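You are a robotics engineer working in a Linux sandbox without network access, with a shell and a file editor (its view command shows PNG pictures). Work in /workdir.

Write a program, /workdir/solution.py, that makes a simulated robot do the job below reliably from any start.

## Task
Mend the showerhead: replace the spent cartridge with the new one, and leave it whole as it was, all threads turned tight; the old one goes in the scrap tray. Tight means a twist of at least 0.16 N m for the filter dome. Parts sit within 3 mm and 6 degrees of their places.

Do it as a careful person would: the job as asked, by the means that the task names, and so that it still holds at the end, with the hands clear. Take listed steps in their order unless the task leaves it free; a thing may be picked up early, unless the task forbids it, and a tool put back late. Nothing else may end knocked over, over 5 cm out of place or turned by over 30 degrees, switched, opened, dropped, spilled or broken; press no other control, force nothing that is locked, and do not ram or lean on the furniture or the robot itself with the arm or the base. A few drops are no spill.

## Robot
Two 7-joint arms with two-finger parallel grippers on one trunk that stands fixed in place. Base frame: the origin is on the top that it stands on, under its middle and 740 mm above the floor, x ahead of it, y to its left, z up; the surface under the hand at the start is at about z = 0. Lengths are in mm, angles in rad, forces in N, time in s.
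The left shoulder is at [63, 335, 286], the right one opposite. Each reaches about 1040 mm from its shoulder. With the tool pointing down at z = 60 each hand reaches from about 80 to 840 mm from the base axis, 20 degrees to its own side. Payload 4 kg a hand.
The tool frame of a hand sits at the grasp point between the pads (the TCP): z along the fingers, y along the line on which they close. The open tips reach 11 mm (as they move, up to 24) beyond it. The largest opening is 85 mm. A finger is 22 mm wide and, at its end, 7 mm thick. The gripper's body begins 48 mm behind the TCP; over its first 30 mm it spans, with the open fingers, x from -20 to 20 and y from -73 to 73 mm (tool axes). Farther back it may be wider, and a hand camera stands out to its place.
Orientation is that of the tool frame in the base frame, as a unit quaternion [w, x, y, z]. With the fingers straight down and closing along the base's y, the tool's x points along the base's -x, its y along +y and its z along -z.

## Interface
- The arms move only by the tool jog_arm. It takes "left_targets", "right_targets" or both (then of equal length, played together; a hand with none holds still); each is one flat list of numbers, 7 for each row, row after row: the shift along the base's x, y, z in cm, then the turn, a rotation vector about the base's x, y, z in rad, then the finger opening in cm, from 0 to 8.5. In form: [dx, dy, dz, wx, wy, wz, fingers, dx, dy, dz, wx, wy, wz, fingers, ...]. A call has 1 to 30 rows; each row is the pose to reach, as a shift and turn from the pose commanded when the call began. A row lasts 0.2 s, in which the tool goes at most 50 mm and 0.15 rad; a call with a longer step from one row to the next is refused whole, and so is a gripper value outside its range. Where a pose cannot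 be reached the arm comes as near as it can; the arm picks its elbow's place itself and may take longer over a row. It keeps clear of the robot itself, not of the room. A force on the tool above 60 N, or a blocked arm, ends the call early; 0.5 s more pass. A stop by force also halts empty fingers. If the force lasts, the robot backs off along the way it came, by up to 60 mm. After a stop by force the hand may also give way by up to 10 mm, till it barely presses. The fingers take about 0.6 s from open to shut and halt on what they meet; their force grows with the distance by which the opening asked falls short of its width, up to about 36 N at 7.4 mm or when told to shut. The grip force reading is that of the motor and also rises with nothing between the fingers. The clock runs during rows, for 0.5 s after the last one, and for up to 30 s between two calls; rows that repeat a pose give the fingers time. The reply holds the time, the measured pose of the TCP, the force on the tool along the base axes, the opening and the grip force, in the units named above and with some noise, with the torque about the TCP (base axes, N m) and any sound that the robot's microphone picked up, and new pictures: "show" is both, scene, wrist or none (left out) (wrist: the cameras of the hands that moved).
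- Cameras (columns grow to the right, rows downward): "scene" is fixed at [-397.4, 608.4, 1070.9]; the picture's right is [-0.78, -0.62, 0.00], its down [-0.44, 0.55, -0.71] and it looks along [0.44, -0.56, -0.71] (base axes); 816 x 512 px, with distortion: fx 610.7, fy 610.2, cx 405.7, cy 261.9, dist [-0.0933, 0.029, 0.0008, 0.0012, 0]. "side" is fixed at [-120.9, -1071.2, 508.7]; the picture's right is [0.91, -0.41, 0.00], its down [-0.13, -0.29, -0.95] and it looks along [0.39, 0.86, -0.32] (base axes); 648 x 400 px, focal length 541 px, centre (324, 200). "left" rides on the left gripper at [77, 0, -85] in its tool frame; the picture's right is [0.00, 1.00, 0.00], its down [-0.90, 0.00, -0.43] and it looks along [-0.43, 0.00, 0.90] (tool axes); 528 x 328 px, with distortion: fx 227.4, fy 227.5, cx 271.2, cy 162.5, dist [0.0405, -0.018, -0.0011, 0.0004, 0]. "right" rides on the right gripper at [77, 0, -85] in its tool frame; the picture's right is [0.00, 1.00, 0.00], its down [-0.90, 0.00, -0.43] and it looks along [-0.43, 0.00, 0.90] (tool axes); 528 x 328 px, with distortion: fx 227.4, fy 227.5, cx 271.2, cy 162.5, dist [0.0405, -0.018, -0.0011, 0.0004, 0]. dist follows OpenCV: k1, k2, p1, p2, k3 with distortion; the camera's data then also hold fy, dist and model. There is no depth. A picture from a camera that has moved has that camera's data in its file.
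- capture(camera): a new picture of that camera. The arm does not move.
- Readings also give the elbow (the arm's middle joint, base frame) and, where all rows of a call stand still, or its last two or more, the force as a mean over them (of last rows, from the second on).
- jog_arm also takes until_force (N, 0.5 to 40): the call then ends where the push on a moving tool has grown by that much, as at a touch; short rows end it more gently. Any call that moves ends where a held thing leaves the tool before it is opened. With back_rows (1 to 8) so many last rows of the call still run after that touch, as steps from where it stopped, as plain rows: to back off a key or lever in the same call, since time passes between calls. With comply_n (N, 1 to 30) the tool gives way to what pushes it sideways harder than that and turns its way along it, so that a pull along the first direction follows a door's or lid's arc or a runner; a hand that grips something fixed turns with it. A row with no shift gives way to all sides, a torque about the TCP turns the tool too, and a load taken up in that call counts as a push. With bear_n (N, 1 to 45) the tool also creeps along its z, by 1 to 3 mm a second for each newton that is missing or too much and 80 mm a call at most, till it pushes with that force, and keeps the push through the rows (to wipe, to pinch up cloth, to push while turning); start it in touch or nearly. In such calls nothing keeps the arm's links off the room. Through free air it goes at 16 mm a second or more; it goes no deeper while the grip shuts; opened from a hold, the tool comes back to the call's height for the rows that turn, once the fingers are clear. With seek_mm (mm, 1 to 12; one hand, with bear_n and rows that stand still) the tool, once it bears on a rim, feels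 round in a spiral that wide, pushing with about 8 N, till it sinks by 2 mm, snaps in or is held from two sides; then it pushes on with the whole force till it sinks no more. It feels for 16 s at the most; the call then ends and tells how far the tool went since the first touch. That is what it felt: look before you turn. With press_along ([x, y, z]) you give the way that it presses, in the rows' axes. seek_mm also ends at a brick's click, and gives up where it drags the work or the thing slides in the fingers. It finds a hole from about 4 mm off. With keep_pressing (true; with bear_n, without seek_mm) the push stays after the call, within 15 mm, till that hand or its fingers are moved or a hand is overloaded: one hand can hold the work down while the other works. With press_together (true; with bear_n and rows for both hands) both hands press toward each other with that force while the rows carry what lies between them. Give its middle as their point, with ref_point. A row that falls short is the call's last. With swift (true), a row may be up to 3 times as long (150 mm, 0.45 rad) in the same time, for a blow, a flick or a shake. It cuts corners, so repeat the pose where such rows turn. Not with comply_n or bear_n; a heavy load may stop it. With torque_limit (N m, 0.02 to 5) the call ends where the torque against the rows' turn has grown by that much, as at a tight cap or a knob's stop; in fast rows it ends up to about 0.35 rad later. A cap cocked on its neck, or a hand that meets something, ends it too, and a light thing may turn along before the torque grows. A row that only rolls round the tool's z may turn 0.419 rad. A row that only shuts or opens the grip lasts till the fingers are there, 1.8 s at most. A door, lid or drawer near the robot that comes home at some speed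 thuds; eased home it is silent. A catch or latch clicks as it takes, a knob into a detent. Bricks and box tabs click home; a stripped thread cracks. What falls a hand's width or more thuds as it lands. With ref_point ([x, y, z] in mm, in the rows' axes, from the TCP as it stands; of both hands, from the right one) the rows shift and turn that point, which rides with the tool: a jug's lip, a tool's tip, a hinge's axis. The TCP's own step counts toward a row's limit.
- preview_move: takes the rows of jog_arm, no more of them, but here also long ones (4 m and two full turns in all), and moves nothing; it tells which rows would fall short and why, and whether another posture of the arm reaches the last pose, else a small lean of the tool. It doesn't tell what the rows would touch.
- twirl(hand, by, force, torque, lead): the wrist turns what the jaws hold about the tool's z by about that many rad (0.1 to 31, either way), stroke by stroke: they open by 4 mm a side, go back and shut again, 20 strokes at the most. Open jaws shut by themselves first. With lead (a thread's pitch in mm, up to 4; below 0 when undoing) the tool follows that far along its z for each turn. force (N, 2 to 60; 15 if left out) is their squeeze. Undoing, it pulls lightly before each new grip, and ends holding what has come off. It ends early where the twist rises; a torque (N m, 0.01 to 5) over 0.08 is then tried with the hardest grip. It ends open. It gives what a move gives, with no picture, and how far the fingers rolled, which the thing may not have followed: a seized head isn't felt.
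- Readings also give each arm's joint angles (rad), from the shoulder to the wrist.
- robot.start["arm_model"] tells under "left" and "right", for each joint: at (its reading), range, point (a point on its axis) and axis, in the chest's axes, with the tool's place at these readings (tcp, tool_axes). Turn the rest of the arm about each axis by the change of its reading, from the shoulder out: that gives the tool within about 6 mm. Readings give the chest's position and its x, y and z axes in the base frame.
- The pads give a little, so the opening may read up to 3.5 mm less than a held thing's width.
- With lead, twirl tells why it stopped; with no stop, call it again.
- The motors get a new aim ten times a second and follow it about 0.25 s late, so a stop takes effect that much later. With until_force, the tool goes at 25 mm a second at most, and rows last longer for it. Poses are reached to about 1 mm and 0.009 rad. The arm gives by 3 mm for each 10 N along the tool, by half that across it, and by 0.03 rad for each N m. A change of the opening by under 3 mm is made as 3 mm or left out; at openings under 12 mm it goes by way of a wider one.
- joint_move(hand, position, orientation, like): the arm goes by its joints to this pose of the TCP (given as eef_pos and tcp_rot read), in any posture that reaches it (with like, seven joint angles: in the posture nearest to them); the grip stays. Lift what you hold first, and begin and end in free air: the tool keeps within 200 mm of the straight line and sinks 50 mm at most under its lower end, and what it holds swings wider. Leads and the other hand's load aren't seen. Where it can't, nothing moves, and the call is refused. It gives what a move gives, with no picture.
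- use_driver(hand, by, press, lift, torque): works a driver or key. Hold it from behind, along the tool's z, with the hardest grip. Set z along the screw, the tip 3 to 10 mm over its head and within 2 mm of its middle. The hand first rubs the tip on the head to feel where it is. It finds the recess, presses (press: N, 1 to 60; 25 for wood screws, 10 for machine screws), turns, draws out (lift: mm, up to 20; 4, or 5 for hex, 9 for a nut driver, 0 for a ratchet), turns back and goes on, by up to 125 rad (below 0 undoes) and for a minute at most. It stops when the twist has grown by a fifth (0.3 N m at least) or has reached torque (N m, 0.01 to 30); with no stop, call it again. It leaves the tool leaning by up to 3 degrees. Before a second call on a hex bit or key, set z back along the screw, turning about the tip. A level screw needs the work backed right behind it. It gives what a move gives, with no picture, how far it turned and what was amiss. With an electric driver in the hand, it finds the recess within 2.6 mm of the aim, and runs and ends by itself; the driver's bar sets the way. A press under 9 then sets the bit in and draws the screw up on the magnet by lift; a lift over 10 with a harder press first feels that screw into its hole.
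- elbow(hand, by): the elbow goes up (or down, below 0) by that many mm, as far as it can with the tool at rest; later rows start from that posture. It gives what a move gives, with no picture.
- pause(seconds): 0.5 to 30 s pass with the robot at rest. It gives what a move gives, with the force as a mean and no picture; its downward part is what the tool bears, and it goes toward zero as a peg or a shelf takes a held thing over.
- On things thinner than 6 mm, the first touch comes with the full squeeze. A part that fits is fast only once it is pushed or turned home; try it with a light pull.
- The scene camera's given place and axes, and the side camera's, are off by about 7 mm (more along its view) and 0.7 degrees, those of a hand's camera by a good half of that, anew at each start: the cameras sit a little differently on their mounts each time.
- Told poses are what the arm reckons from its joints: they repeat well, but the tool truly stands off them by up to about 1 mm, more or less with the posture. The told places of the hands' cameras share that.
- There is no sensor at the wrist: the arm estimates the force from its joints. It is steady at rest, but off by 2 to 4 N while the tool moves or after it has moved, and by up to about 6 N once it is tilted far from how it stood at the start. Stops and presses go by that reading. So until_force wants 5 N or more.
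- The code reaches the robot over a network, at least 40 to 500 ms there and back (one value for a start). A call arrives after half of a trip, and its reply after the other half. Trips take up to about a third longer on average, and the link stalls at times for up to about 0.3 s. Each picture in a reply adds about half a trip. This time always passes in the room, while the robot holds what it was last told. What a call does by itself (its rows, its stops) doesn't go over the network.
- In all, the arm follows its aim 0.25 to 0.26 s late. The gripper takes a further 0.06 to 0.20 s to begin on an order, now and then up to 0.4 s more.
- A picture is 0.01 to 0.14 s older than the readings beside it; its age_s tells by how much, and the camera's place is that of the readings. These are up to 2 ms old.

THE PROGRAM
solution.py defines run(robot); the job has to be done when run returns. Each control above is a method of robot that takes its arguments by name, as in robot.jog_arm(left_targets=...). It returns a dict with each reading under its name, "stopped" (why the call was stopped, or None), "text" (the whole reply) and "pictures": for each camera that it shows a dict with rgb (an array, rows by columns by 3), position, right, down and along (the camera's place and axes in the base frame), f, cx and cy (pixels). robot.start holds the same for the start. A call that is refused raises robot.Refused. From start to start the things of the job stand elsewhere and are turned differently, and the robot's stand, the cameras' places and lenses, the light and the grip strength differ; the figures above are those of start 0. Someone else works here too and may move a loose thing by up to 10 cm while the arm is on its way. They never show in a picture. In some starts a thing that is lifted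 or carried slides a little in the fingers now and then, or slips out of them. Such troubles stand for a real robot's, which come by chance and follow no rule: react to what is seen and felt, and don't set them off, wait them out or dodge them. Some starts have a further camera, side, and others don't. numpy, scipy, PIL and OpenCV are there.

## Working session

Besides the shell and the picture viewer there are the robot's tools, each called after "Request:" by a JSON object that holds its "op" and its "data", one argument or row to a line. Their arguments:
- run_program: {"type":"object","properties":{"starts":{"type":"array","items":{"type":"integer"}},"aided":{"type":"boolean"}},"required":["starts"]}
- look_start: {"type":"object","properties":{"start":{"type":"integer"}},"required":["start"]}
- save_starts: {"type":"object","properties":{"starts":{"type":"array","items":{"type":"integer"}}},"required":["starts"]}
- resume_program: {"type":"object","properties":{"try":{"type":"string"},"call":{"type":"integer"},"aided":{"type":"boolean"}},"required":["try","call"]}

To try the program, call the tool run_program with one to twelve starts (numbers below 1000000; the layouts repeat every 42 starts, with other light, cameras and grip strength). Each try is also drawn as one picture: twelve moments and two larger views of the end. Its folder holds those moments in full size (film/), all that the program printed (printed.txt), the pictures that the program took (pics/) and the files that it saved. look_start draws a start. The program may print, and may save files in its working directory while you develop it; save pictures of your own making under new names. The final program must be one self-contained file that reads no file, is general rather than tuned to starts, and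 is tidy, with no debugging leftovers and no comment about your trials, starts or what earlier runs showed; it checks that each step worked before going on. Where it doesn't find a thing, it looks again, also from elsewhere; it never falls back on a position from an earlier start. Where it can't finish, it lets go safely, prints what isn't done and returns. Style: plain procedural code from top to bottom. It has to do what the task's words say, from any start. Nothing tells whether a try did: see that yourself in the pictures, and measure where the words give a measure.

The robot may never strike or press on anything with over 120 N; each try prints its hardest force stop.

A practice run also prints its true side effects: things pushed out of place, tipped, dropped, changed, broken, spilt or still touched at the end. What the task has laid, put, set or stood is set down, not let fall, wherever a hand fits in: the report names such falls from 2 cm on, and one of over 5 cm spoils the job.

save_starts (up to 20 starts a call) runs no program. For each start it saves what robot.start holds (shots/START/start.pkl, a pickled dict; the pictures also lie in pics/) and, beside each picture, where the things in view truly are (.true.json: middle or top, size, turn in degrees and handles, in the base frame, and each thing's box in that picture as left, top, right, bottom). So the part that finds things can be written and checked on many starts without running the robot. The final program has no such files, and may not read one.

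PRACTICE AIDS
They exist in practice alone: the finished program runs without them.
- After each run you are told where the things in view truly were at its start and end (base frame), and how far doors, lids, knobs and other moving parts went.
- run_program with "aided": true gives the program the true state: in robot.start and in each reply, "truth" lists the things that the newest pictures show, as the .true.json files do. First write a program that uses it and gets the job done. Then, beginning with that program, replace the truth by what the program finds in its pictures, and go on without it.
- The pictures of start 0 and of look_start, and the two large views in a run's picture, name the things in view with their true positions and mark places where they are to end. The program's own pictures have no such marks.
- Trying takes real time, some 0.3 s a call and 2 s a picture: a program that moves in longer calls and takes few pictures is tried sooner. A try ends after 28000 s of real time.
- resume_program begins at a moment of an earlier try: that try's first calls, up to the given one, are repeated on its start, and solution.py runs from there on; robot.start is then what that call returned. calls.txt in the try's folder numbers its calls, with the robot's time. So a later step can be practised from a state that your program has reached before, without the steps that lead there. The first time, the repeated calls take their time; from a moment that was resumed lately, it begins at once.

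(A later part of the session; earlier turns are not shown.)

```bash
cd /workdir && sed -n 1000,1420p src/core.py
```

```text
    turn = axes.T @ tipped(stance[3], np.copysign(tilt, np.cos(place[3] - stance[3])))
    middle = (place[:3] - stance[:3]) @ axes * [1, 0, 1]
    return SimpleNamespace(name=name, lean=stance[4], tilt=tilt, leeway=thing.slide, middle=middle, axis=turn[:, 2],
                           rims=middle + drum(thing.radius, -thing.height / 2, thing.height / 2) @ turn.T)


def lowest_pinch(lean):
    """How near to a floor the pads can take hold without the fingertips touching it."""
    return 3 + 8 * np.cos(lean) + 11 * abs(np.sin(lean))


def grasps(hand, name, headings, lean):
    """Ranked stances for taking a thing where it is, and how far above them the hand looks first."""
    thing, place = THINGS[name], place_of(name)
    along = thing.pinch if place[4] == 0 else max(min(thing.pinch, thing.height / 2), lowest_pinch(1))
    pinch = points_of(name, place, np.array([0, 0, along]))
    floor = THINGS['body'].height if name in now.stack else place[2] - half_height(name, place[4])
    pinch[2] = max(pinch[2], floor + lowest_pinch(lean))
    deepest = top_of(name) - PALM - 9
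    if name != 'body' or 'dome' in now.stack:
        pinch[2] = max(pinch[2], deepest)
    elif deepest > pinch[2] and abs(lean) < 0.8:  # only a leaning hand gets at the collar past a tall load
        return [], 0
    stances = aimed(hand, [pinch], headings, lean, np.array([0, 0, fingertip(thing.girth) - 8]))
    rise = max(top_of(name) + 33 - stances[0, 2], 45)
    shape = hand_shape(span_for(name))
    return ranked(hand, stances, rise, shape, [name, 'body'] if name in now.stack else [name]), rise


def braces(name):
    """Ways for one hand to hold the body by its collar while the other pulls a part off it, the best first."""
    options = []
    bearings = [np.arctan2(*now.places[thing][[1, 0]]) for thing in ('tray', 'body')]
    for hand in HANDS:
        pulls = [take for lean in LEANS[:5] for take in grasps(other_than(hand), name, HEADINGS, lean)[0]]
        blocks_tray = side(hand) * (bearings[0] - bearings[1]) > 0
        for lean in (0.85, 0.95, -0.9, -1.2) if pulls else ():
            holds, rise = grasps(hand, 'body', HEADINGS, lean)
            if holds:
                pulling, holding = (np.array([stance for _, stance in takes]) for takes in (pulls, holds))
                costs = crowding(other_than(hand), pulling, holding)
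                costs += [[cost + 1.5 * blocks_tray] for cost, _ in pulls]
                options += [SimpleNamespace(cost=cost + column.min(), hand=hand, stance=stance, rise=rise,
                                            pull=pulling[column.argmin()])
                            for (cost, stance), column in zip(holds, costs.T) if np.isfinite(column.min())]
    return sorted(options, key=lambda option: option.cost)


def releases(hand, hold, pitch, targets, goal):
    """Ranked stances for putting a held part, pitched by so much, on a target (x, y, floor, cost)."""
    tilt = abs(hold.tilt - abs(pitch))
    middles = [resting(hold.name, target, target[2] + 0.5, tilt=tilt) for target in targets]
    stances = aimed(hand, middles, HEADINGS, hold.lean + pitch, hold.middle)
    shape = hand_shape(THINGS[hold.name].girth + 16, SimpleNamespace(rims=hold.rims, leeway=-1))
    ignore = [hold.name, 'body'] if goal == 'body' else [hold.name]
    costs = np.repeat(np.array(targets)[:, 3], len(HEADINGS))
    if tilt and goal == 'table':  # lay it where a hand can lean toward its top, to stand it up
        axis = attitude(stances) @ hold.axis
        regrasps = np.c_[stances[:, :3], np.arctan2(axis[:, 1], axis[:, 0]), np.full(len(axis), 0.8)]
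        cramped = least_height(regrasps, hand_shape(WIDE), 20, [hold.name]) > regrasps[:, 2]
        costs += 20 * (cramped | np.isinf([posture(each, regrasps)[1] for each in HANDS]).all(0))
    return ranked(hand, stances, hover_for(hold.name, goal), shape, ignore, costs)


def free_spots(name, taker):
    """Targets on the open table from which the hand `taker` can take a part again, the best first."""
    spots = GROUND[::4, ::4].reshape(-1, 3)
    radius, body = THINGS[name].radius, now.places['body']
    spots = spots[on_map(now.to_edge, spots) > radius + 20]
    room = np.minimum(gaps(spots, obstacles([name])).min(1), on_map(now.to_unknown, spots)) - radius
    strain = np.max([posture(taker, np.c_[spots[:, :2], np.full(len(spots), z), azimuth(taker, spots),
                                          np.zeros(len(spots))])[1] for z in (25, 140)], axis=0)
    lanes = [(*body[:2], *now.places[end][:2], 20, 0) for end in (NEW, 'tray') if end != name]
    ways = np.linspace(place_of(name)[:3], spots, 12)[2:]
    costs = (strain + apart(spots, body) / 90 + 6 * ramp(-room, -85, -25)
             + 3 * ramp(-on_map(now.to_edge, spots), -120, -40)
             + 4 * ramp(-on_map(now.to_unknown, ways).min(0), -70, -20)
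             + 2 * (SPENT in now.stack and name != SPENT) * ramp(-apart(spots, body), -200, -150)
             + 1.5 * ramp(-gaps(spots, np.array(lanes)).min(1), -radius - 50, -radius)
             + sum(3 * ramp(-apart(spots, stance_of(hand)), -200, -130) for hand in now.parked - {taker}))
    costs[(room < 25) | (apart(spots, now.places['tray']) < 75)] = np.inf
    chosen = []
    for index in np.argsort(costs)[:np.isfinite(costs).sum()]:
        if len(chosen) < 60 and all(apart(spots[index], other) > 45 for other in chosen):
            chosen.append(np.r_[spots[index], costs[index]])
    return chosen


def targets_at(name, goal):
    if goal == 'body':
        return [np.r_[now.places['body'][:2], THINGS[name].seat, 0]]
    if goal == 'tray':
        points = points_of('tray', now.places['tray'], box((0, -25, 25), (0,), (TRAY_FLOOR,)))
        return list(np.c_[points, (0, 0.5, 0.5)])
    taker = now.worker
    if name == SPENT:
        taker = min(HANDS, key=lambda hand: abs(apart(now.places['tray'], now.shoulder[hand]) - 400))
    return free_spots(name, taker)


def leads_on(hand, name, grasp, pitch, goal, other_at=None):
    """Whether a part that is taken with this grasp can be carried to the goal, past the other arm."""
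    hold = hold_for(name, place_of(name), grasp)
    start = grasp + hover_for(name, 'body' if name in now.stack else 'table') * UP
    targets = targets_at(name, goal)
    puts = varied(targets and releases(hand, hold, pitch, targets, goal))
    return any(route(hand, put + hover_for(name, goal) * UP, other_at, start, hold) is not None for put in puts[:6])


def styles(name, goal):
    """The ways to take and turn a part, as (hands, headings, lean, pitch, cost)."""
    heading, tilt = place_of(name)[3:]
    hands = [hand for hand in HANDS if hand != now.holder]
    if goal == 'body' or (name in now.stack and name not in now.askew and not now.holder):
        return [([now.worker], HEADINGS, 0, 0, 0)] if tilt == 0 else []
    if tilt == 0:
        return [(hands, HEADINGS, lean, 0, 0) for lean in LEANS]
    ways = [(hands, [heading, heading + np.pi], lean, 0, 0 if goal == 'tray' else 50) for lean in LEANS]
    for lean in (0.45, 0.6, 0.8):
        ways.append((hands, [heading] if tilt < 2 else HEADINGS, lean, -QUARTER, 0))
        ways.append((hands, [heading + np.pi] if tilt < 2 else HEADINGS, lean - QUARTER, QUARTER, 0))
    return ways


def plan_move(name, goal):
    """A hand, a grasp and a pitch with which a part can be taken to the goal in one go, or None."""
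    targets, moves = targets_at(name, goal), []
    for hands, headings, lean, pitch, cost in styles(name, goal) if targets else []:
        for hand in hands:
            takes, rise = grasps(hand, name, headings, lean)
            puts = takes and releases(hand, hold_for(name, place_of(name), takes[0][1]), pitch, targets, goal)
            if puts:
                moves.append((cost + takes[0][0] + puts[0][0] + 1.5 * (hand != now.worker),
                              hand, takes, rise, puts, pitch))
    for _, hand, takes, rise, puts, pitch in sorted(moves, key=lambda move: move[0])[:8]:
        grasp = first_workable(hand, takes, rise)
        if grasp is None or not leads_on(hand, name, grasp, pitch, goal):
            continue
        if first_workable(hand, puts, hover_for(name, goal)) is not None:
            return SimpleNamespace(hand=hand, grasp=grasp, rise=rise, pitch=pitch, goal=goal)
    return None


# ---------------------------------------------------------------- finding things

def survey():
    """Look all round from a high spot for each hand; learn the cameras, the table and what is on it."""
    for hand in HANDS:
        now.visited |= apart(GROUND, stance_of(hand)) < 50
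        rise_to(hand, HIGH)
    views = []
    for hand in HANDS:
        start = stance_of(hand)
        spot = np.r_[max(start[0] - 130, 270), start[1], HIGH, 0, 0]
        spot[3] = azimuth(hand, spot)
        now.visited |= apart(GROUND, spot) < 140
        roll = np.r_[0, 0, 0, np.copysign(2.1, start[3] - spot[3]), 0]
        glide(hand, [spot + roll])
        own = [snapshot(hand)]
        glide(hand, [spot])
        mind_elbow(hand)
        own.append(snapshot(hand))
        glide(hand, [spot - roll])
        own.append(snapshot(hand))
        now.tone[hand] = table_tone([view.picture for view in own])
        now.mount[hand] = pad_mount(own)
        views += [develop(view) for view in own]
    for view in views:
        chart(view)
    for name in ('tray', 'body', NEW):
        value, place = recognise(views, name, True)
        now.places[name] = place if value >= 0.5 else resting(name, now.places.get('body', (200, 0)))
        if value < 0.5:
            lose(name)
    for view in views:
        chart(view)


def look_at(spot, distance, wanted, turn_round=False):
    """Bring a hand to this distance from a spot on the table and observe; None if neither hand gets there."""
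    for hand in sorted(HANDS, key=lambda hand: hand in now.parked):
        stances = np.concatenate([aimed(hand, [(*spot[:2], 0)], HEADINGS, lean, np.array([0, 0, distance]))
                                  for lean in (0, -0.4, 0.4, -0.7)])
        alike = 4 * turn_round * (np.cos(stances[:, 3] - stance_of(hand)[3]) > 0)
        stance = first_workable(hand, ranked(hand, stances, 0, hand_shape(WIDE), costs=alike), 0)
        if stance is not None:
            now.opening[hand] = WIDE
            now.tried.append((hand, stance))
            travel(hand, stance)
            return observe(hand, wanted)
    return None


def shows_seated(view, name):
    """Whether a view shows a part sitting squarely in the showerhead. Notes how far a cartridge stands proud."""
    thing, body = THINGS[name], now.places['body']
    face = np.array([circle(radius, thing.ring[1]) for radius in ((18.5, 19.3, 20) if name == 'cap' else (14,))])
    fits = []
    for proud in range(0, 33, 4) if name in (NEW, SPENT) else [0]:
        place = resting(name, body, thing.seat + proud)
        exact = pinpoint(view, name, place)
        if exact is not None and apart(exact, place) < 4.5:
            colour = sample(view.colour[thing.colour], project(view.camera, points_of(name, exact, face)))
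            shows = shows_inlet(view, exact) if name == 'dome' else colour.max(0).mean()
            snug = abs(ring_misses(view.camera, name, exact, ring_edge(view, name, exact, 2))) < 0.7
            if shows > 0.4 and (name in now.stack or snug.mean() > 0.75):
                fits.append((snug.sum() - 4 * apart(exact, place), proud))
    if fits:
        now.proud[name] = max(fits)[1] if max(fits)[1] > 4 else 0
    return bool(fits)


def may_sit(name):
    """Whether the showerhead is ready to take this part."""
    return now.stack == {SPENT: [], NEW: [], 'cap': now.stack[:1], 'dome': now.stack[:2]}.get(name)


def spotted(name, spots, distance):
    """Look for a lost thing from above these spots. Tells whether it was seen, on the table or in its seat."""
    for index, spot in enumerate(spot for spot in spots if on_map(now.to_wall, spot) > 0):
        view = look_at(spot, distance, name, turn_round=index > 0)
        if view and name in now.lost and may_sit(name) and 'body' in view.seen and shows_seated(view, name):
            now.stack.append(name)
            now.lost.remove(name)
        if name not in now.lost:
            return True
    return False


def search(name):
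    """Look for a lost thing from above where it last was, then farther round, then closely at what was like it.

    A part that was over the showerhead and shows nowhere near it is first felt for on top of it.
    """
    last = now.places[name][:3] * [1, 1, 0]
    now.hunches = []
    if spotted(name, [last, last], 210) or spotted(name, last + circle(180, 0, 4), 260):
        return
    if may_sit(name) and apart(last, now.places['body']) < 80 and now.felt_for.count(name) < 3:
        now.felt_for.append(name)
        count_askew(name)
    elif not spotted(name, last + circle(400, 0, 8), 260):
        now.hunches.sort(key=lambda hunch: -hunch[0])
        if not spotted(name, [place for _, place in now.hunches[:4]], max(top_of(name) + 40, 90)):
            raise Impasse(f'the {name} is nowhere to be seen')


def inspect():
    """Look down on the showerhead, to make sure of its place and of the loose part on top of it."""
    view = look_at(now.places['body'], 210, 'body')
    if view is None or 'body' not in view.seen:
        lose('body')
        return
    now.in_doubt = False
    if now.stack and not now.askew and now.still_to_undo <= 0 and not shows_seated(view, now.stack[-1]):
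        lose(now.stack[-1])


# ---------------------------------------------------------------- taking and putting

def close_on(hand, name):
    set_fingers(hand, THINGS[name].girth - 9)
    excess = width(hand) - THINGS[name].girth
    if excess < -4 or (excess > 4 and name not in now.askew):
        if name in now.askew or name not in now.stack:
            refute(name)
        raise Mishap(f'the fingers did not close on the {name}')


def come_down(hand, stance, name):
    """Lower the open hand round a thing, in two stages so that the second mends the first."""
    if any(glide(hand, [stage], step=5, touch=10) for stage in (stance + 12 * UP, stance)) and name not in now.askew:
        raise Mishap(f'the hand met something on its way down to the {name}')


def look_before(name, hand, stance, rise):
    """Hover over a planned stance and look. Returns the stance corrected, or None if it is to be planned anew."""
    anchor = 'body' if name in now.stack else name
    planned = place_of(name).copy()
    travel(hand, stance + rise * UP)
    view = observe(hand, anchor)
    if anchor not in view.seen:
        lose(anchor)
        return None
    if name in now.stack and name not in now.askew and not shows_seated(view, name):
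        lose(name)
        return None
    change = place_of(name) - planned
    if np.linalg.norm(change[:3]) > 8 or change[4] or abs(wrapped(change[3])) * planned[4] > 0.25:
        return None
    return stance + np.r_[change[:3], 0, 0]


def close_round(name, hand, grasp, rise):
    """Look, come down and close on a thing. Returns its place, or None if the grasp is to be planned anew."""
    anchor = 'body' if name in now.stack else name
    now.opening[hand] = span_for(name)
    grasp = look_before(name, hand, grasp, rise)
    if grasp is None:
        return None
    place = place_of(name).copy()
    now.tried.append((hand, grasp))
    come_down(hand, grasp, name)
    if anchor not in observe(hand).seen or apart(place_of(name), place) > 7:
        raise Mishap(f'the {name} is no longer between the fingers')
    close_on(hand, name)
    return place


def take(name, move):
    """Carry out a planned grasp. Tells whether the part is in the hand; if not, it is to be planned anew."""
    hand = move.hand
    place = close_round(name, hand, move.grasp, move.rise)
    if place is None:
        return False
    start = stance_of(hand)
    now.held = hold_for(name, place, start)
    now.held.hand, now.held.pitch = hand, move.pitch
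    if name not in now.stack:
        glide(hand, [start + hover_for(name, 'table') * UP], step=12)
        return True
    clear = start + (hover_for(name, 'body') - now.proud.get(name, 0)) * UP
    play = 8 if name in now.askew else 3.5  # gripping a part that lies askew nudges the body
    unstack(name)
    if not now.holder:
        lift_off(start, play)
    glide(hand, [clear], step=4 if now.holder else 20)
    return True


def lift_off(start, play):
    """Begin to lift the gripped part off the showerhead, making sure that the body stays put within `play`."""
    hand, name, body = now.held.hand, now.held.name, now.places['body']
    for rise in (12, 20, 28):
        glide(hand, [start + rise * UP], step=6)
        exact = pinpoint(develop(snapshot(hand)), 'body', body)
        if exact is None or apart(exact, body) > play:
            feel_down(hand, start, 2)
            now.held = None
            now.stack.append(name)
            now.stuck.add(name)
            raise Mishap(f'the body came up with the {name}')
    now.places['body'] = exact


def plan_brace(name, goal):
    """The best of the braces that both hands can take up, and from which the part can be carried off; or None."""
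    for brace in braces(name)[:30]:
        hand, puller = brace.hand, other_than(brace.hand)
        make_way_for(hand)
        lead, follow = route(hand, brace.stance + brace.rise * UP), route(puller, brace.pull + 70 * UP, brace.stance)
        if lead is None or follow is None:
            continue
        if (previews_well({hand: [*lead, brace.stance], puller: [*follow, brace.pull]})
                and any(leads_on(puller, name, brace.pull, 0, end, brace.stance) for end in (goal, 'table'))):
            return brace
    return None


def hold_body(name, goal):
    """Grip the body's collar with one hand, so that the other can pull a part off. Tells whether there was a way."""
    brace = plan_brace(name, goal)
    if brace:
        now.tried.append((brace.hand, brace.stance))
        now.opening[brace.hand] = span_for('body')
        travel(brace.hand, brace.stance + brace.rise * UP)
        come_down(brace.hand, brace.stance, 'body')
        close_on(brace.hand, 'body')
        now.holder = brace.hand
    return brace is not None


def release_body():
    if now.holder:
        hand = now.holder
        set_fingers(hand, span_for('body'))
        now.holder = None
        make_way_for(hand)
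        rise_to(hand, 170)


def let_go():
    """Open the fingers and rise clear of the part."""
    hand, name, middle = now.held.hand, now.held.name, held_place()
    stance, tilt = stance_of(hand), abs(now.held.tilt - abs(now.held.pitch))
    axis = attitude(stance) @ now.held.axis
    heading = np.arctan2(axis[1], axis[0]) if tilt else 0
    now.places[name] = resting(name, middle, TRAY_FLOOR * in_tray(middle), heading, tilt)
    now.held = None
    set_fingers(hand, width(hand) + 16)
    glide(hand, [np.r_[stance[:2], max(top_of(name) + 33, stance[2] + 45), stance[3:]]], step=20)
    set_fingers(hand, WIDE)


def carry_over(goal):
    """Carry the held part over its goal, looking again on arrival; returns the stance that puts it there."""
    hand, name = now.held.hand, now.held.name
    rise = hover_for(name, goal)
    for _ in range(4):
        targets = targets_at(name, goal)
        release = first_workable(hand, targets and releases(hand, now.held, now.held.pitch, targets, goal), rise)
        if release is None:
            break
        before = now.places.get(goal, release).copy()
        travel(hand, release + rise * UP)
        view = observe(hand, goal)
        if goal in now.lost or (goal == 'body' and goal not in view.seen):
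            break
        shift = now.places.get(goal, release)[:2] - before[:2]
        floor = least_height(release[None], hand_shape(width(hand), now.held), 2, [goal] if goal == 'body' else [])
        if floor[0] < release[2] + now.held.leeway + 2 and np.linalg.norm(shift) < 8:
            now.tried.append((hand, release))
            return release + np.r_[shift, 0, 0, 0]
    raise Mishap(f'found no way to put the {name} on the {goal}')


def set_down(goal):
    """Stand the held part on the table or in the tray."""
    hand, name = now.held.hand, now.held.name
    release = carry_over(goal)
    if not feel_down(hand, release, 30):
```

```bash
cd /workdir && sed -n 1420,1860p src/core.py
```

```text
    if not feel_down(hand, release, 30):
        raise Mishap(f'the {name} did not come to rest')
    if stance_of(hand)[2] > release[2] + now.held.leeway + 2:
        raise Mishap(f'the {name} came down on something')
    let_go()
    if name not in observe(hand, name).seen:
        lose(name)


def insert():
    """Lower the held part into its seat in the showerhead, feeling for the way in if it catches."""
    hand, name = now.held.hand, now.held.name
    release, depth = carry_over('body'), THINGS[name].entry - THINGS[name].seat

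    def short():
        return stance_of(hand)[2] - release[2]

    for above in (depth + 12, depth + 4):
        if glide(hand, [release + above * UP], step=4, touch=6):
            break
    exact = pinpoint(develop(snapshot(hand)), 'body', now.places['body'])
    if exact is None or apart(exact, now.places['body']) > 2.5:
        raise Mishap('the body is no longer under the hand')
    if not feel_down(hand, release, 7):
        raise Mishap(f'the {name} finds no seat')
    if name == NEW:
        stand_still(hand, 12, bear_n=14)
    if short() > (3 if name == 'cap' else depth - 8):
        stand_still(hand, 3, bear_n=14 if name == NEW else 8, seek_mm=5)
    if short() > depth - 3:
        raise Mishap(f'the {name} does not go into its seat')
    now.stack.append(name)
    let_go()
    view = observe(hand, 'body')
    if 'body' not in view.seen or not shows_seated(view, name):
        raise Mishap(f'the {name} is not seen to sit in its seat')


def once_opened(plan, *arguments):
    """Plan for the spent cartridge as if the parts above it were off already."""
    stack, now.stack = now.stack, [SPENT]
    try:
        return plan(SPENT, *arguments)
    finally:
        now.stack = stack


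def awkwardness():
    """How hard it is for the hands to do what is left to do on the showerhead where it stands."""
    cost = min(turning_room(hand)[2] for hand in HANDS)
    if np.isfinite(cost) and SPENT in now.stack:
        options = once_opened(braces)
        cost += options[0].cost + 8 / len(options) if options else np.inf
    return cost


def room_after(shift):
    """The room round the showerhead once it is slid by so much; 0 if something is in the way."""
    line = now.places['body'][:3] + np.outer(np.linspace(0, 1, 12), shift)
    room = np.minimum(gaps(line, obstacles(['body'])).min(1), on_map(now.to_edge, line)) - THINGS['body'].radius
    return room[-1] if room[1:].min() >= min(room[0], 8) else 0


def slide_body(shift):
    """Slide the showerhead along the table. Tells whether a hand had a way to do so."""
    slide = np.outer(np.linspace(0, 1, 8), np.r_[shift, 0, 0])
    for lean, hand in [(lean, hand) for lean in (0, -0.4, 0.4, -0.8, 0.8) for hand in HANDS]:
        takes, rise = grasps(hand, 'body', HEADINGS, lean)
        takes = [(cost, stance) for cost, stance in takes
                 if np.isfinite(posture(hand, np.r_[stance + slide, stance + slide + rise * UP])[1]).all()
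                 and (least_height(stance + slide, hand_shape(span_for('body')), 4, ['body']) <= stance[2]).all()]
        grasp = first_workable(hand, takes, rise)
        if grasp is not None:
            if close_round('body', hand, grasp, rise) is not None:
                glide(hand, [stance_of(hand) + slide[-1]], step=8)
                now.places['body'] = now.places['body'] + slide[-1]
                set_fingers(hand, span_for('body'))
                rise_to(hand, grasp[2] + rise)
            return True
    return False


def shift_body():
    """Slide the showerhead a little way, to where the hands have more room."""
    home, options = now.places['body'].copy(), []
    now.cramped.append(home.copy())
    for shift in np.concatenate([circle(distance, 0, 12 + distance // 10) for distance in (45, 90, 150, 220)]):
        room = room_after(shift)
        if room > 12 and apart(home[:3] + shift, now.cramped).min() > 35:
            now.places['body'] = home + np.r_[shift, 0, 0]
            options.append((min(awkwardness(), 50) + np.linalg.norm(shift) / 40 + 3 * ramp(-room, -80, -12), shift))
            now.places['body'] = home
    options.sort(key=lambda option: option[0])
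    if len(now.cramped) >= 10 or not any(slide_body(shift) for _, shift in options):
        raise Impasse('the hands have no room to work on the showerhead')


def slide_back():
    """Slide the mended showerhead back to where it stood before it was shifted, or close to there."""
    way = now.cramped[0][:3] - now.places['body'][:3]
    shifts = [way, *(way + circle(25, 0, 8))]
    if not any(room_after(shift) > 0 and slide_body(shift) for shift in shifts):
        print('Not done: there is no way to slide the showerhead back to where it stood.')
        now.cramped.clear()
    now.in_doubt = True


def make_room():
    """Before the showerhead is opened, see that the hands have room for all the work on it."""
    for hand in HANDS:
        park(hand)
    if np.isfinite(awkwardness()) and once_opened(plan_brace, 'tray'):
        now.secured.add('body')
    else:
        shift_body()


def press_home():
    """Push the new cartridge down with the shut fingertips, until its height shows it seated."""
    choose_worker()
    hand = now.worker
    stance = first_workable(hand, *grasps(hand, NEW, HEADINGS, 0))
    if stance is None:
        shift_body()
        return
    now.opening[hand] = WIDE
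    stance = look_before(NEW, hand, stance, 50)
    if stance is None:
        return
    home = np.r_[stance[:2], THINGS[NEW].seat + THINGS[NEW].height + fingertip(0), stance[3:]]
    set_fingers(hand, 0)
    if not feel_down(hand, home, 5):
        raise Mishap('the new cartridge is not under the fingertips')
    for push in (25, 45, 45):
        stand_still(hand, 12, bear_n=push)
        if abs(stance_of(hand)[2] - home[2]) <= 2:
            now.secured.add(NEW)
            now.proud.pop(NEW, 0)
            act('jog_arm', **rows_to(hand, stance_of(hand) + np.outer([15, 30, 45], UP)))
            return
    count_askew(NEW)
    raise Mishap('the new cartridge does not go home')


def bring(name, goal):
    """Make one move of a part toward its goal: 'table', 'tray' or 'body'."""
    if name == 'dome' and name in now.stack and (now.still_to_undo > 0 or name in now.stuck):
        unscrew()
    choose_worker()
    fast = name in now.stack and name not in now.askew and (name == SPENT or name in now.stuck)
    move = None
    if not fast or hold_body(name, goal):
        move = plan_move(name, goal) or (plan_move(name, 'table') if goal != 'table' else None)
    if move and take(name, move):
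        if move.goal == 'body':
            insert()
        else:
            set_down(move.goal)
    release_body()
    if move is None and (name in now.stack or apart(now.places[name], now.places['body']) < 150):
        shift_body()
    elif move is None:
        lose(name)
        raise Mishap(f'no hand can take the {name} where it is')


# ---------------------------------------------------------------- the dome's thread

def turning_room(hand):
    """The middle stance and half the angle of the widest clear turn of a hand round the dome, and its cost."""
    body = now.places['body']
    rolls = np.arange(-2.4, 2.41, 0.1)
    stances = np.array([(*body[:2], 135 - PALM, azimuth(hand, body) + roll, 0) for roll in rolls])
    strain = np.maximum(posture(hand, stances)[1], posture(hand, stances + 90 * UP)[1])
    clear = np.isfinite(strain) & (least_height(stances, hand_shape(76), 8, ['body']) < stances[:, 2])
    halves = np.minimum(ndimage.distance_transform_edt(np.r_[0, clear, 0])[1:-1] - 1, 15) * 0.1
    costs = np.where(halves >= 0.2, strain + 2 / np.maximum(halves, 0.1), np.inf)
    best = costs.argmin()
    return stances[best], halves[best], costs[best]


def choose_worker():
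    """Settle on the hand that works upright over the showerhead, and measure its camera's mount."""
    if now.worker is None or np.isinf(turning_room(now.worker)[2]):
        now.worker = min(HANDS, key=lambda hand: turning_room(hand)[2])
    hand = now.worker
    if hand in now.measured and np.isfinite(turning_room(hand)[2]):
        return
    views = []
    for share, rise in ((0, 80), (-1, 80), (1, 80), (0, 170)):
        middle, half, cost = turning_room(hand)
        if np.isinf(cost):
            shift_body()
            raise Mishap('no hand could stand upright over the showerhead')
        stance = middle + [0, 0, rise, share * half, 0]
        if share or rise == 80 or np.isfinite(posture(hand, stance[None])[1][0]):
            make_way_for(hand)
            now.opening[hand] = WIDE
            travel(hand, stance)
            views.append(observe(hand, 'body'))
            if 'body' not in views[-1].seen:
                raise Mishap('the body is not where it was')
    rings = [('body', 0)] + [('dome', 52)] * (now.tight_top is None)
    if not fit_mount(views, rings):
        raise Mishap('the views of the body do not agree')
    now.measured.add(hand)


def straddle():
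    """Bring the open working hand over the dome; returns the headings between which it can turn there."""
    choose_worker()
    hand = now.worker
    make_way_for(hand)
    middle, half, _ = turning_room(hand)
    now.opening[hand] = 76
    travel(hand, middle + 80 * UP)
    if 'body' not in observe(hand, 'body').seen or apart(now.places['body'], middle) > 8:
        raise Mishap('the body is not where it was')
    middle[:2] = now.places['body'][:2]
    ends = []
    for sign in (-1, 1):
        for turn in np.arange(half, -half, -0.3):
            end = middle + [0, 0, 0, sign * turn, 0]
            if previews_well({hand: [end + 80 * UP, end]}):
                ends.append(end[3])
                break
    if len(ends) < 2 or ends[1] - ends[0] < 0.3:
        shift_body()
        raise Mishap('there was no room to turn the dome')
    return ends


def roll_to(hand, heading, rate, **options):
    """Turn the hand about its own axis; returns why it stopped early, if it did."""
    turn = heading - stance_of(hand)[3]
    count = min(int(abs(turn) / rate) + 1, 30)
    rows = [[0, 0, 0, 0, 0, turn * row / count, now.opening[hand] / 10] for row in range(1, count + 1)]
    return act('jog_arm', **{hand + '_targets': np.ravel(rows).tolist()}, **options)


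def grip_dome(heading):
    """Rest the palm on the dome with this heading and close on it; returns the height of its top."""
    hand = now.worker
    mind_elbow(hand)
    roll_to(hand, heading, 0.4)
    over = np.r_[now.places['body'][:2], 135 - PALM, heading, 0]
    if stance_of(hand)[2] > over[2] + 30:
        come_down(hand, over + 18 * UP, 'dome')
    if not feel_down(hand, over, 5):
        raise Mishap('the dome is not under the palm')
    top = stance_of(hand)[2] + PALM
    close_on(hand, 'dome')
    return top


def ungrip_dome():
    """Open the fingers and lift the palm, far enough to take up the give of the pressed arm."""
    hand = now.worker
    now.places['body'][:2] = stance_of(hand)[:2]
    set_fingers(hand, 76)
    act('jog_arm', **rows_to(hand, stance_of(hand) + np.outer([10, 20], UP)))


def unscrew():
    """Turn the dome loose, stroke by stroke, pressing the body on the table meanwhile."""
    low, high = straddle()
    hand, press = now.worker, PRESS
    if 'dome' in now.stuck:
        now.stuck.remove('dome')
        now.still_to_undo = np.pi
    while now.still_to_undo > 0:
        top = grip_dome(low)
        if now.tight_top is None:
            now.tight_top = top
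        by_height = (THREAD_RISE - (top - now.tight_top)) * 2 * np.pi / THREAD_PITCH
        if by_height > now.still_to_undo + 1:
            now.still_to_undo, press = by_height + 1, press + 8
            if press > 45:
                raise Impasse('the dome does not come loose')
        start = stance_of(hand)[3]
        stand_still(hand, 5, bear_n=press, keep_pressing=True)
        roll_to(hand, min(high, low + now.still_to_undo + 0.2), 0.15, bear_n=press)
        turned = stance_of(hand)[3] - start
        ungrip_dome()
        if turned < 0.1:
            raise Mishap('the hand cannot turn the dome')
        now.still_to_undo -= turned


def twist_after(turn):
    """Press on the gripped dome and turn it on a little; returns the twist that then stays in the hand."""
    hand = now.worker
    roll_to(hand, stance_of(hand)[3] - turn, 0.03, bear_n=PRESS + 4, keep_pressing=True)
    act('pause', seconds=0.7)
    return now.reading[hand + '_moment'][2]


def try_seat(low):
    """Turn the gripped dome on by small steps, if it resists; counts the steps that leave a tight twist in it."""
    slack = twist_after(0)
    twists = [twist_after(0.12) - slack]
    while (max(twists) > TIGHT / 2 and len(twists) < 6 and stance_of(now.worker)[3] > low
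           and sum(twist > HARD_STOP for twist in twists) < 2):
        twists.append(twist_after(0.08) - slack)
    return sum(twist > TIGHT for twist in twists)


def tighten():
    """Screw the dome down to its seat and pull it tight, as its height and the twist show.

    The body slips on the table at about twice the wanted twist, so the thread cannot be overloaded.
    """
    low, high = straddle()
    hand, turned, stopped, proofs = now.worker, 0, False, 0
    while turned < THREAD_TURN + 6:
        gap = grip_dome(high) - now.tight_top
        start = stance_of(hand)[3]
        if gap > THREAD_RISE + 2.5:
            stand_still(hand, 3, bear_n=8, seek_mm=4)
        stand_still(hand, 5, bear_n=PRESS, keep_pressing=True)
        if gap < (1.0 if stopped else 0.4):
            proofs += try_seat(low)
        if proofs >= 2:
            now.secured.add('dome')
            ungrip_dome()
            return
        now.still_to_undo = min(now.still_to_undo + high - low, THREAD_TURN + 1.5)
        stopped = roll_to(hand, low, 0.12, bear_n=PRESS, torque_limit=0.3 if gap < 1.6 else 0.45)
        turned += max(start - stance_of(hand)[3], 1)
        ungrip_dome()
    if gap < 2.5:
        raise Impasse('the dome does not come tight')
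    count_askew('dome')
    raise Mishap('the dome does not take its thread')


# ---------------------------------------------------------------- the job

def recover():
    """After a mishap: put down what is held, open the fingers and rise."""
    for as_planned in (True, False):
        if now.held:
            hand = now.held.hand
            now.held.pitch *= as_planned
            try:
                clear = least_height(stance_of(hand)[None], hand_shape(width(hand), now.held), 2)[0] + 8
                rise_to(hand, min(clear, stance_of(hand)[2] + 90))
                set_down('table')
            except Mishap as trouble:
                print(trouble)
    if now.held:
        hand, name = now.held.hand, now.held.name
        feel_down(hand, stance_of(hand) - held_place()[2] * UP, 0)
        let_go()
        lose(name)
    act('pause', seconds=1.5)
    for hand in HANDS:
        if hand not in now.parked and hand != now.holder:
            set_fingers(hand, max(width(hand), now.opening[hand]) + 20)
            rise_to(hand, 200)
    release_body()


def steps_left():
    """What is still to be done, in order, as (words, function, arguments)."""
    unopened = SPENT in now.stack
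    steps = [] if 'body' in now.secured else [('make room round the showerhead', make_room, ())]
    steps += [(f'take the {name} off', bring, (name, 'table')) for name in reversed(now.stack)
              if name != SPENT and (unopened or name in now.askew)]
    if unopened or SPENT in now.lost or not in_tray(now.places[SPENT]):
        steps.append(('put the spent cartridge in the scrap tray', bring, (SPENT, 'tray')))
    finish = {NEW: ('press the new cartridge home', press_home, ()), 'dome': ('screw the dome tight', tighten, ())}
    for name in WHOLE:
        if unopened or name in now.askew or name not in now.stack:
            steps.append((f'put the {name} on the showerhead', bring, (name, 'body')))
        if name in finish and name not in now.secured:
            steps.append(finish[name])
    if now.cramped and apart(now.cramped[0], now.places['body']) > 40:
        steps.append(('slide the showerhead back', slide_back, ()))
    return steps


def work():
    """Do whatever the state of things calls for next, until a last look at the tray shows the job done."""
    shaken = last_look = False
    for _ in range(120):
        try:
            if shaken:
                recover()
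                shaken = False
            elif not now.places:
                survey()
            elif now.lost:
                search('body' if 'body' in now.lost else min(now.lost))
            elif now.in_doubt:
                inspect()
            elif steps_left():
                _, step, arguments = steps_left()[0]
                step(*arguments)
            elif not last_look:
                lose(SPENT)
                last_look = True
            else:
                return
        except Mishap as trouble:
            print(trouble)
            shaken = now.in_doubt = True
    raise Impasse('too many attempts have failed')


def run(robot):
    start = robot.start
    vars(now).update(
        robot=robot, reading=start, opening=dict.fromkeys(HANDS, WIDE), parked=set(),
        worker=None, holder=None, held=None, tone={}, mount={}, measured=set(),
        shoulder={hand: np.add(start['chest position'], start['arm_model'][hand]['point'][0]) * [1, 1, 0]
                  + [0, 0, start['chest position'][2]] for hand in HANDS},
        places={}, lost=set(), in_doubt=False, stack=[SPENT, 'cap', 'dome'],
        proud={}, askew=set(), stuck=set(), secured=set(), still_to_undo=THREAD_TURN + 1.5, tight_top=None,
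        tried=[], refuted=[], hunches=[], cramped=[], felt_for=[],
        **{layer: np.zeros(GROUND.shape[:2], bool)
           for layer in ('table', 'open', 'visited', 'top', 'to_unknown', 'to_wall', 'to_edge')})
    try:
        work()
        print('The showerhead is mended.')
    except Impasse as trouble:
        print(f'Stopped: {trouble}. Not done: ' + '; '.join(words for words, _, _ in steps_left()))
    try:
        recover()
        for hand in HANDS:
            park(hand)
    except Mishap as trouble:
        print(trouble)
```

```bash
cd /workdir && cat src/tail.py; echo -----; cat x_slip.py; echo -----; cat mkres.py; echo ----; cat ctx.sh; cat ev.sh; cat t43.py
```

```text
# ================================================================ development logging only
import pickle as _pk, time as _time, traceback as _tb
np.set_printoptions(suppress=True, precision=2, linewidth=200)
_LOG=[]; _F=None; _LIMIT=1300
_TN={'showerhead body':'body','new cartridge':NEW,'filter dome':'dome','strainer cap':'cap','spent cartridge':SPENT,'scrap tray':'tray'}
def _log(*a):
    global _F
    if _F is None: _F=open('log.txt','w')
    print(f"[{now.reading['time_s']:6.1f}]",*a,file=_F,flush=True)
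_print=print; _SAID=set()
def print(*a,**k):
    if 'file' in k: return _print(*a,**k)
    _log('PRINT',*a); m=' '.join(map(str,a))
    if m not in _SAID: _SAID.add(m); _print(m[:110])
def _copy_now():
    return _pk.loads(_pk.dumps({k:getattr(now,k,None) for k in ('places','lost','stack','held','mount','tone','worker','shoulder','opening','proud','stuck','tried','refuted','holder','askew','secured','still_to_undo','cramped')}))
def _eo(hand):
    b=azimuth(hand,wrists(stance_of(hand))); return round((now.reading[hand+'_elbow']-now.shoulder[hand])@[-np.sin(b),np.cos(b),0])
_act0=act
def act(control,**k):
    if now.reading['time_s']>_LIMIT: raise RuntimeError('dev time limit')
    try: return _act0(control,**k)
    finally:
        r=now.reading; h=k.get('hand') or ('left' if 'left_targets' in k else 'right' if 'right_targets' in k else now.worker or 'left')
        n=len(k.get(h+'_targets',[]))//7
        ex=[l for l in r['text'].split('\n') if not l.startswith(('left_','right_','time_s','chest','head pan','stopped','stops so far')) and 'joints allow' not in l]
        _log(' ',control[:4],h[0],n,{a:b for a,b in k.items() if a not in('hand','position','orientation','like') and 'targets' not in a} or '',stance_of(h),'w',r[h+'_gripper_width'],'F',r[h+'_ft_force'],'Mz',r[h+'_moment'][2],'e',_eo(h),'FLIP' if r[h+'_joint angles'][5]<0 else '','WOUND' if abs(r[h+'_joint angles'][2])>1.6 else '',(r['stopped'] or '')[:70],*[e[:130] for e in ex])
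def snapshot(hand):
    r=now.robot.capture(camera=hand)
    v=SimpleNamespace(hand=hand, picture=r['pictures'][hand], tool=tool_pose(hand), opening=width(hand))
    now._truth={_TN[t['name']]:t for t in r.get('truth',[]) if t['name'] in _TN}
    _LOG.append(dict(view=dict(vars(v)),truth=now._truth,state=_copy_now(),time=now.reading['time_s']))
    return v
def _errs(names):
    o=[]
    for n in names:
        p=place_of(n); t=now._truth.get(n)
        o.append(f"{n}{p.round(1).tolist()}"+(f" err{(p[:2]-t['centre'][:2]).round(1).tolist()} tilt{t['tilt']}" if t else ''))
    return ' '.join(o)
_obs0=observe
def observe(hand,wanted=None):
    t=_time.process_time(); v=_obs0(hand,wanted); _LOG[-1]['wanted']=wanted
    _log(f'OBS#{len(_LOG)-1}',hand[0],wanted,_errs(sorted(v.seen)),'lost',now.lost or '','stack',now.stack,f'{_time.process_time()-t:.1f}s')
    return v
def _trace(name,show=lambda r:r):
    f=globals()[name]
    def g(*a,**k):
        _log('>',name,*[x for x in a if isinstance(x,(str,float))]); t=_time.process_time()
        r=f(*a,**k); _log('<',name,show(r),f'{_time.process_time()-t:.1f}s'); return r
    globals()[name]=g
for _n in ('plan_move','take','insert','set_down','search','recover','unscrew','tighten','straddle','park','hold_body','plan_brace','make_room','release_body','inspect','count_askew','lose','press_home','shows_seated','shift_body','twist_after'): _trace(_n)
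_trace('fit_mount',lambda r:(r,now.mount[now.worker][:3],np.degrees(now.mount[now.worker][3:]),now.places['body']))
_trace('pad_mount'); _trace('survey',lambda r:({n:p.round(1).tolist() for n,p in now.places.items()},now.lost))
_prev0=previews_well
def previews_well(paths):
    class _R:
        Refused=now.robot.Refused
        def preview_move(self,**k):
            self.text='refused'; r=robot.preview_move(**k); self.text=r['text']; return r
    robot=now.robot; now.robot=spy=_R()
    try: r=_prev0(paths)
    finally: now.robot=robot
    if not r: _log('  preview failed',{h:p[-1].round(2).tolist() for h,p in paths.items()},spy.text[:260].replace('\n',' | '))
    return r
_run0=run
def run(robot):
    try: _run0(robot)
    except Exception: _log(_tb.format_exc()); raise
    finally:
        for l in _LOG: l['view']['picture']=dict(l['view']['picture'],rgb=cv2.imencode('.png',l['view']['picture']['rgb'])[1])
        _pk.dump(dict(log=_LOG,maps={k:getattr(now,k,None) for k in('table','open','to_unknown','to_wall','to_edge','top','visited')}),open('log.pkl','wb'))
-----

# ---- development probe: let parts fall in mid-carry, as real slips do, to practise the recoveries
_LIMIT=2200
_CH={}
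_act1=act
def act(control,**k):
    held=now.held
    if not _CH:
        seed=int(abs(now.robot.start['left_eef_pos'][0]*10+now.robot.start['right_eef_pos'][1]*10+now.robot.start['pictures']['left']['f']*1000))
        _CH.update(rng=np.random.default_rng(seed),left=3,hold=None)
    rng=_CH['rng']; fire=False
    if held and control=='jog_arm' and held.hand+'_targets' in k and len(k)==1:
        if _CH['hold'] is not held:
            _CH.update(hold=held,way=0,at=(rng.uniform(22,90) if rng.random()<0.4 else rng.uniform(90,400)) if _CH['left'] and rng.random()<0.55 else 1e9)
        rows=np.array(k[held.hand+'_targets']).reshape(-1,7)
        way=_CH['way']+np.cumsum(np.linalg.norm(np.diff(np.r_[np.zeros((1,3)),rows[:,:3]],axis=0),axis=1))*10
        _CH['way']=way[-1]
        if way[-1]>_CH['at']:
            i=int(np.argmax(way>_CH['at'])); rows=np.r_[rows,rows[-1:],rows[-1:]][:i+3]; rows[i:,6]=(THINGS[held.name].girth+5)/10
            k={held.hand+'_targets':rows.ravel().tolist()}; fire=True; _CH['left']-=1
    r=_act1(control,**k)
    if fire:
        now.opening[held.hand]=THINGS[held.name].girth+5
        now.places[held.name]=resting(held.name,held_place()); now.held=None; lose(held.name)
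        raise Mishap(f'CHAOS {held.name[:5]} {_CH["at"]:.0f}')
    return r
-----
# mkres.py run obsidx [extra code] -> solution.py that restores the logged state; prints the call to resume at
from off import *
import base64, zlib, re
run,idx=sys.argv[1],int(sys.argv[2]); d=load(run); l=d['log'][idx]
st=dict(l['state'],**d['maps'])
blob=base64.b64encode(zlib.compress(pickle.dumps(st))).decode()
open('solution.py','w').write(open('src/core.py').read()+open('src/tail.py').read()+f'''
_work0=work
def work():
    global _LIMIT
    import base64, zlib
    vars(now).update(_pk.loads(zlib.decompress(base64.b64decode({blob!r}))))
    now.measured={{now.worker}}; now.tight_top=134.5; _LIMIT=now.reading['time_s']+800
    {sys.argv[3] if len(sys.argv)>3 else ''}
    _work0()
''')
print([x for x in open(f'runs/{run}/calls.txt').read().split('\n') if 'capture' in x][idx], l['time'])
----
# ctx.sh run pattern before after [width]
n=$(grep -n "$2" runs/$1/log.txt | head -1 | cut -d: -f1)
sed -n "$((n-$3)),$((n+$4))p" runs/$1/log.txt | grep -v "park\|release_body\|> shows" | sed -e 's/  */ /g' -e 's/np.float64//g' -e "s/'until_force'/u/" -e 's/, 0.0, 0.0\]/]/g' -e 's/namespace//' -e 's/ cartridge//g' | cut -c1-${5:-190}
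# ev.sh run from-pattern count [width]: events only
n=$(grep -n "$2" runs/$1/log.txt | head -1 | cut -d: -f1)
tail -n +$n runs/$1/log.txt | grep "PRINT\|OBS\|< plan_move\|> shift\|> search" | sed -e 's/  */ /g' -e 's/np.float64//g' -e 's/, 0.0, 0.0\]/]/g' -e 's/namespace//' -e 's/ cartridge//g' | python3 -c "
import sys,re
w='$5'
for l in sys.stdin:
    if w and 'OBS' in l:
        m=re.search(r' '+w+r'\[[^\]]*\]( err\[[^\]]*\] tilt\d+)?',l); l=' '.join(l.split()[:5])+(m.group(0) if m else ' -')+'\n'
    print(l,end=str())" 2>/dev/null | head -$3 | cut -c1-${4:-170}
import glob,re,sys
for f in sorted(sum([glob.glob(f'runs/{p}_*/log.txt') for p in sys.argv[1:]],[])):
    out=[];cur=None;t=open(f).read()
    if '> tighten' not in t: continue
    t=t[t.rindex('> tighten'):]; h0=None
    for l in t.split('\n'):
        g=re.search(r'\[ *(-?[\d.]+) +(-?[\d.]+) +(-?[\d.]+) +(-?[\d.]+) +(-?[\d.]+) *\]',l)
        if 'until_force' in l and g: h0=float(g.group(4)); z=float(g.group(3)); cur=None
        if 'torque_limit' in l and 'stopped' in l: out.append(f'S{h0-float(g.group(4)):.1f}')
        elif 'torque_limit' in l and out: out.append('full')
        if '< twist_after' in l:
            v=float(l.split()[-2])
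            if cur is None: cur=v; out.append('|')
            else: out.append(f'{v-cur:.2f}')
    print(f[5:8],f.split('start')[1][:3],' '.join(out))
```

```bash
cd /workdir && cp src/core.py src/core_v11.py && python3 mkres.py 042_start307 39
```

```text
236 372.9 s capture 372.8
```

Request:
{"op": "resume_program", "data": {
  "try": "042_start307",
  "call": 236,
  "aided": true
}}

```text
start 307: the program crashed; ended at 1177 s after 590 calls; force stops 0; side effects: none; picture: runs/043_start307/film.png
truly, at the start (base frame, mm): showerhead body middle [221.0, 301.0, 31.0], turned -128.0 degrees; new cartridge middle [21.0, 115.0, 33.0], turned -136.0 degrees; filter dome middle [221.0, 301.0, 94.0], turned -128.0 degrees; shower scrap top [185.0, 565.0, 4.0], turned -51.0 degrees; leaflet middle [464.0, 234.0, 133.0], turned -97.0 degrees; scrap tray middle [185.0, 565.0, 15.0], turned -51.0 degrees
truly, at the end (base frame, mm): showerhead body middle [267.0, 183.0, 31.0], turned -121.0 degrees; new cartridge middle [267.0, 183.0, 61.0], turned -170.0 degrees; strainer cap middle [266.0, 183.0, 91.0], turned -127.0 degrees; filter dome middle [126.0, 261.0, 28.0], turned -136.0 degrees; spent cartridge middle [195.0, 554.0, 25.0], turned -60.0 degrees; shower scrap top [185.0, 565.0, 4.0], turned -51.0 degrees; leaflet middle [464.0, 234.0, 133.0], turned -97.0 degrees; scrap tray middle [185.0, 565.0, 15.0], turned -51.0 degrees
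no hand can take the new cartridge where it is
the new cartridge slipped out of the fingers
the dome is no longer between the fingers
no hand can take the dome where it is
Traceback (most recent call last):
  File "solution.py", line 1921, in run
    try: _run0(robot)
         ~~~~~^^^^^^^
  File "solution.py", line 1843, in run
    work()
    ~~~~^^
  File "solution.py", line 1934, in work
    _work0()
    ~~~~~~^^
  File "solution.py", line 1815, in work
    inspect()
    ~~~~~~~^^
  File "solution.py", line 1903, in g
    r=f(*a,**k); _log('<',name,show(r),f'{_time.process_time()-t:.1f}s'); return r
  File "solution.py", line 1249, in inspect
    view = look_at(now.places['body'], 210, 'body')
  File "solution.py", line 1188, in look_at
    travel(hand, stance)
    ~~~~~~^^^^^^^^^^^^^^
  File "solution.py", line 881, in travel
    glide(hand, path)
    ~~~~~^^^^^^^^^^^^
  File "solution.py", line 309, in glide
    stopped = act('jog_arm', **rows_to(hand, part), **({'until_force': touch} if touch else {}))
  File "solution.py", line 1875, in act
    if now.reading['time_s']>_LIMIT: raise RuntimeError('dev time limit')
                                     ^^^^^^^^^^^^^^^^^^^^^^^^^^^^^^^^^^^^
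RuntimeError: dev time limit
```

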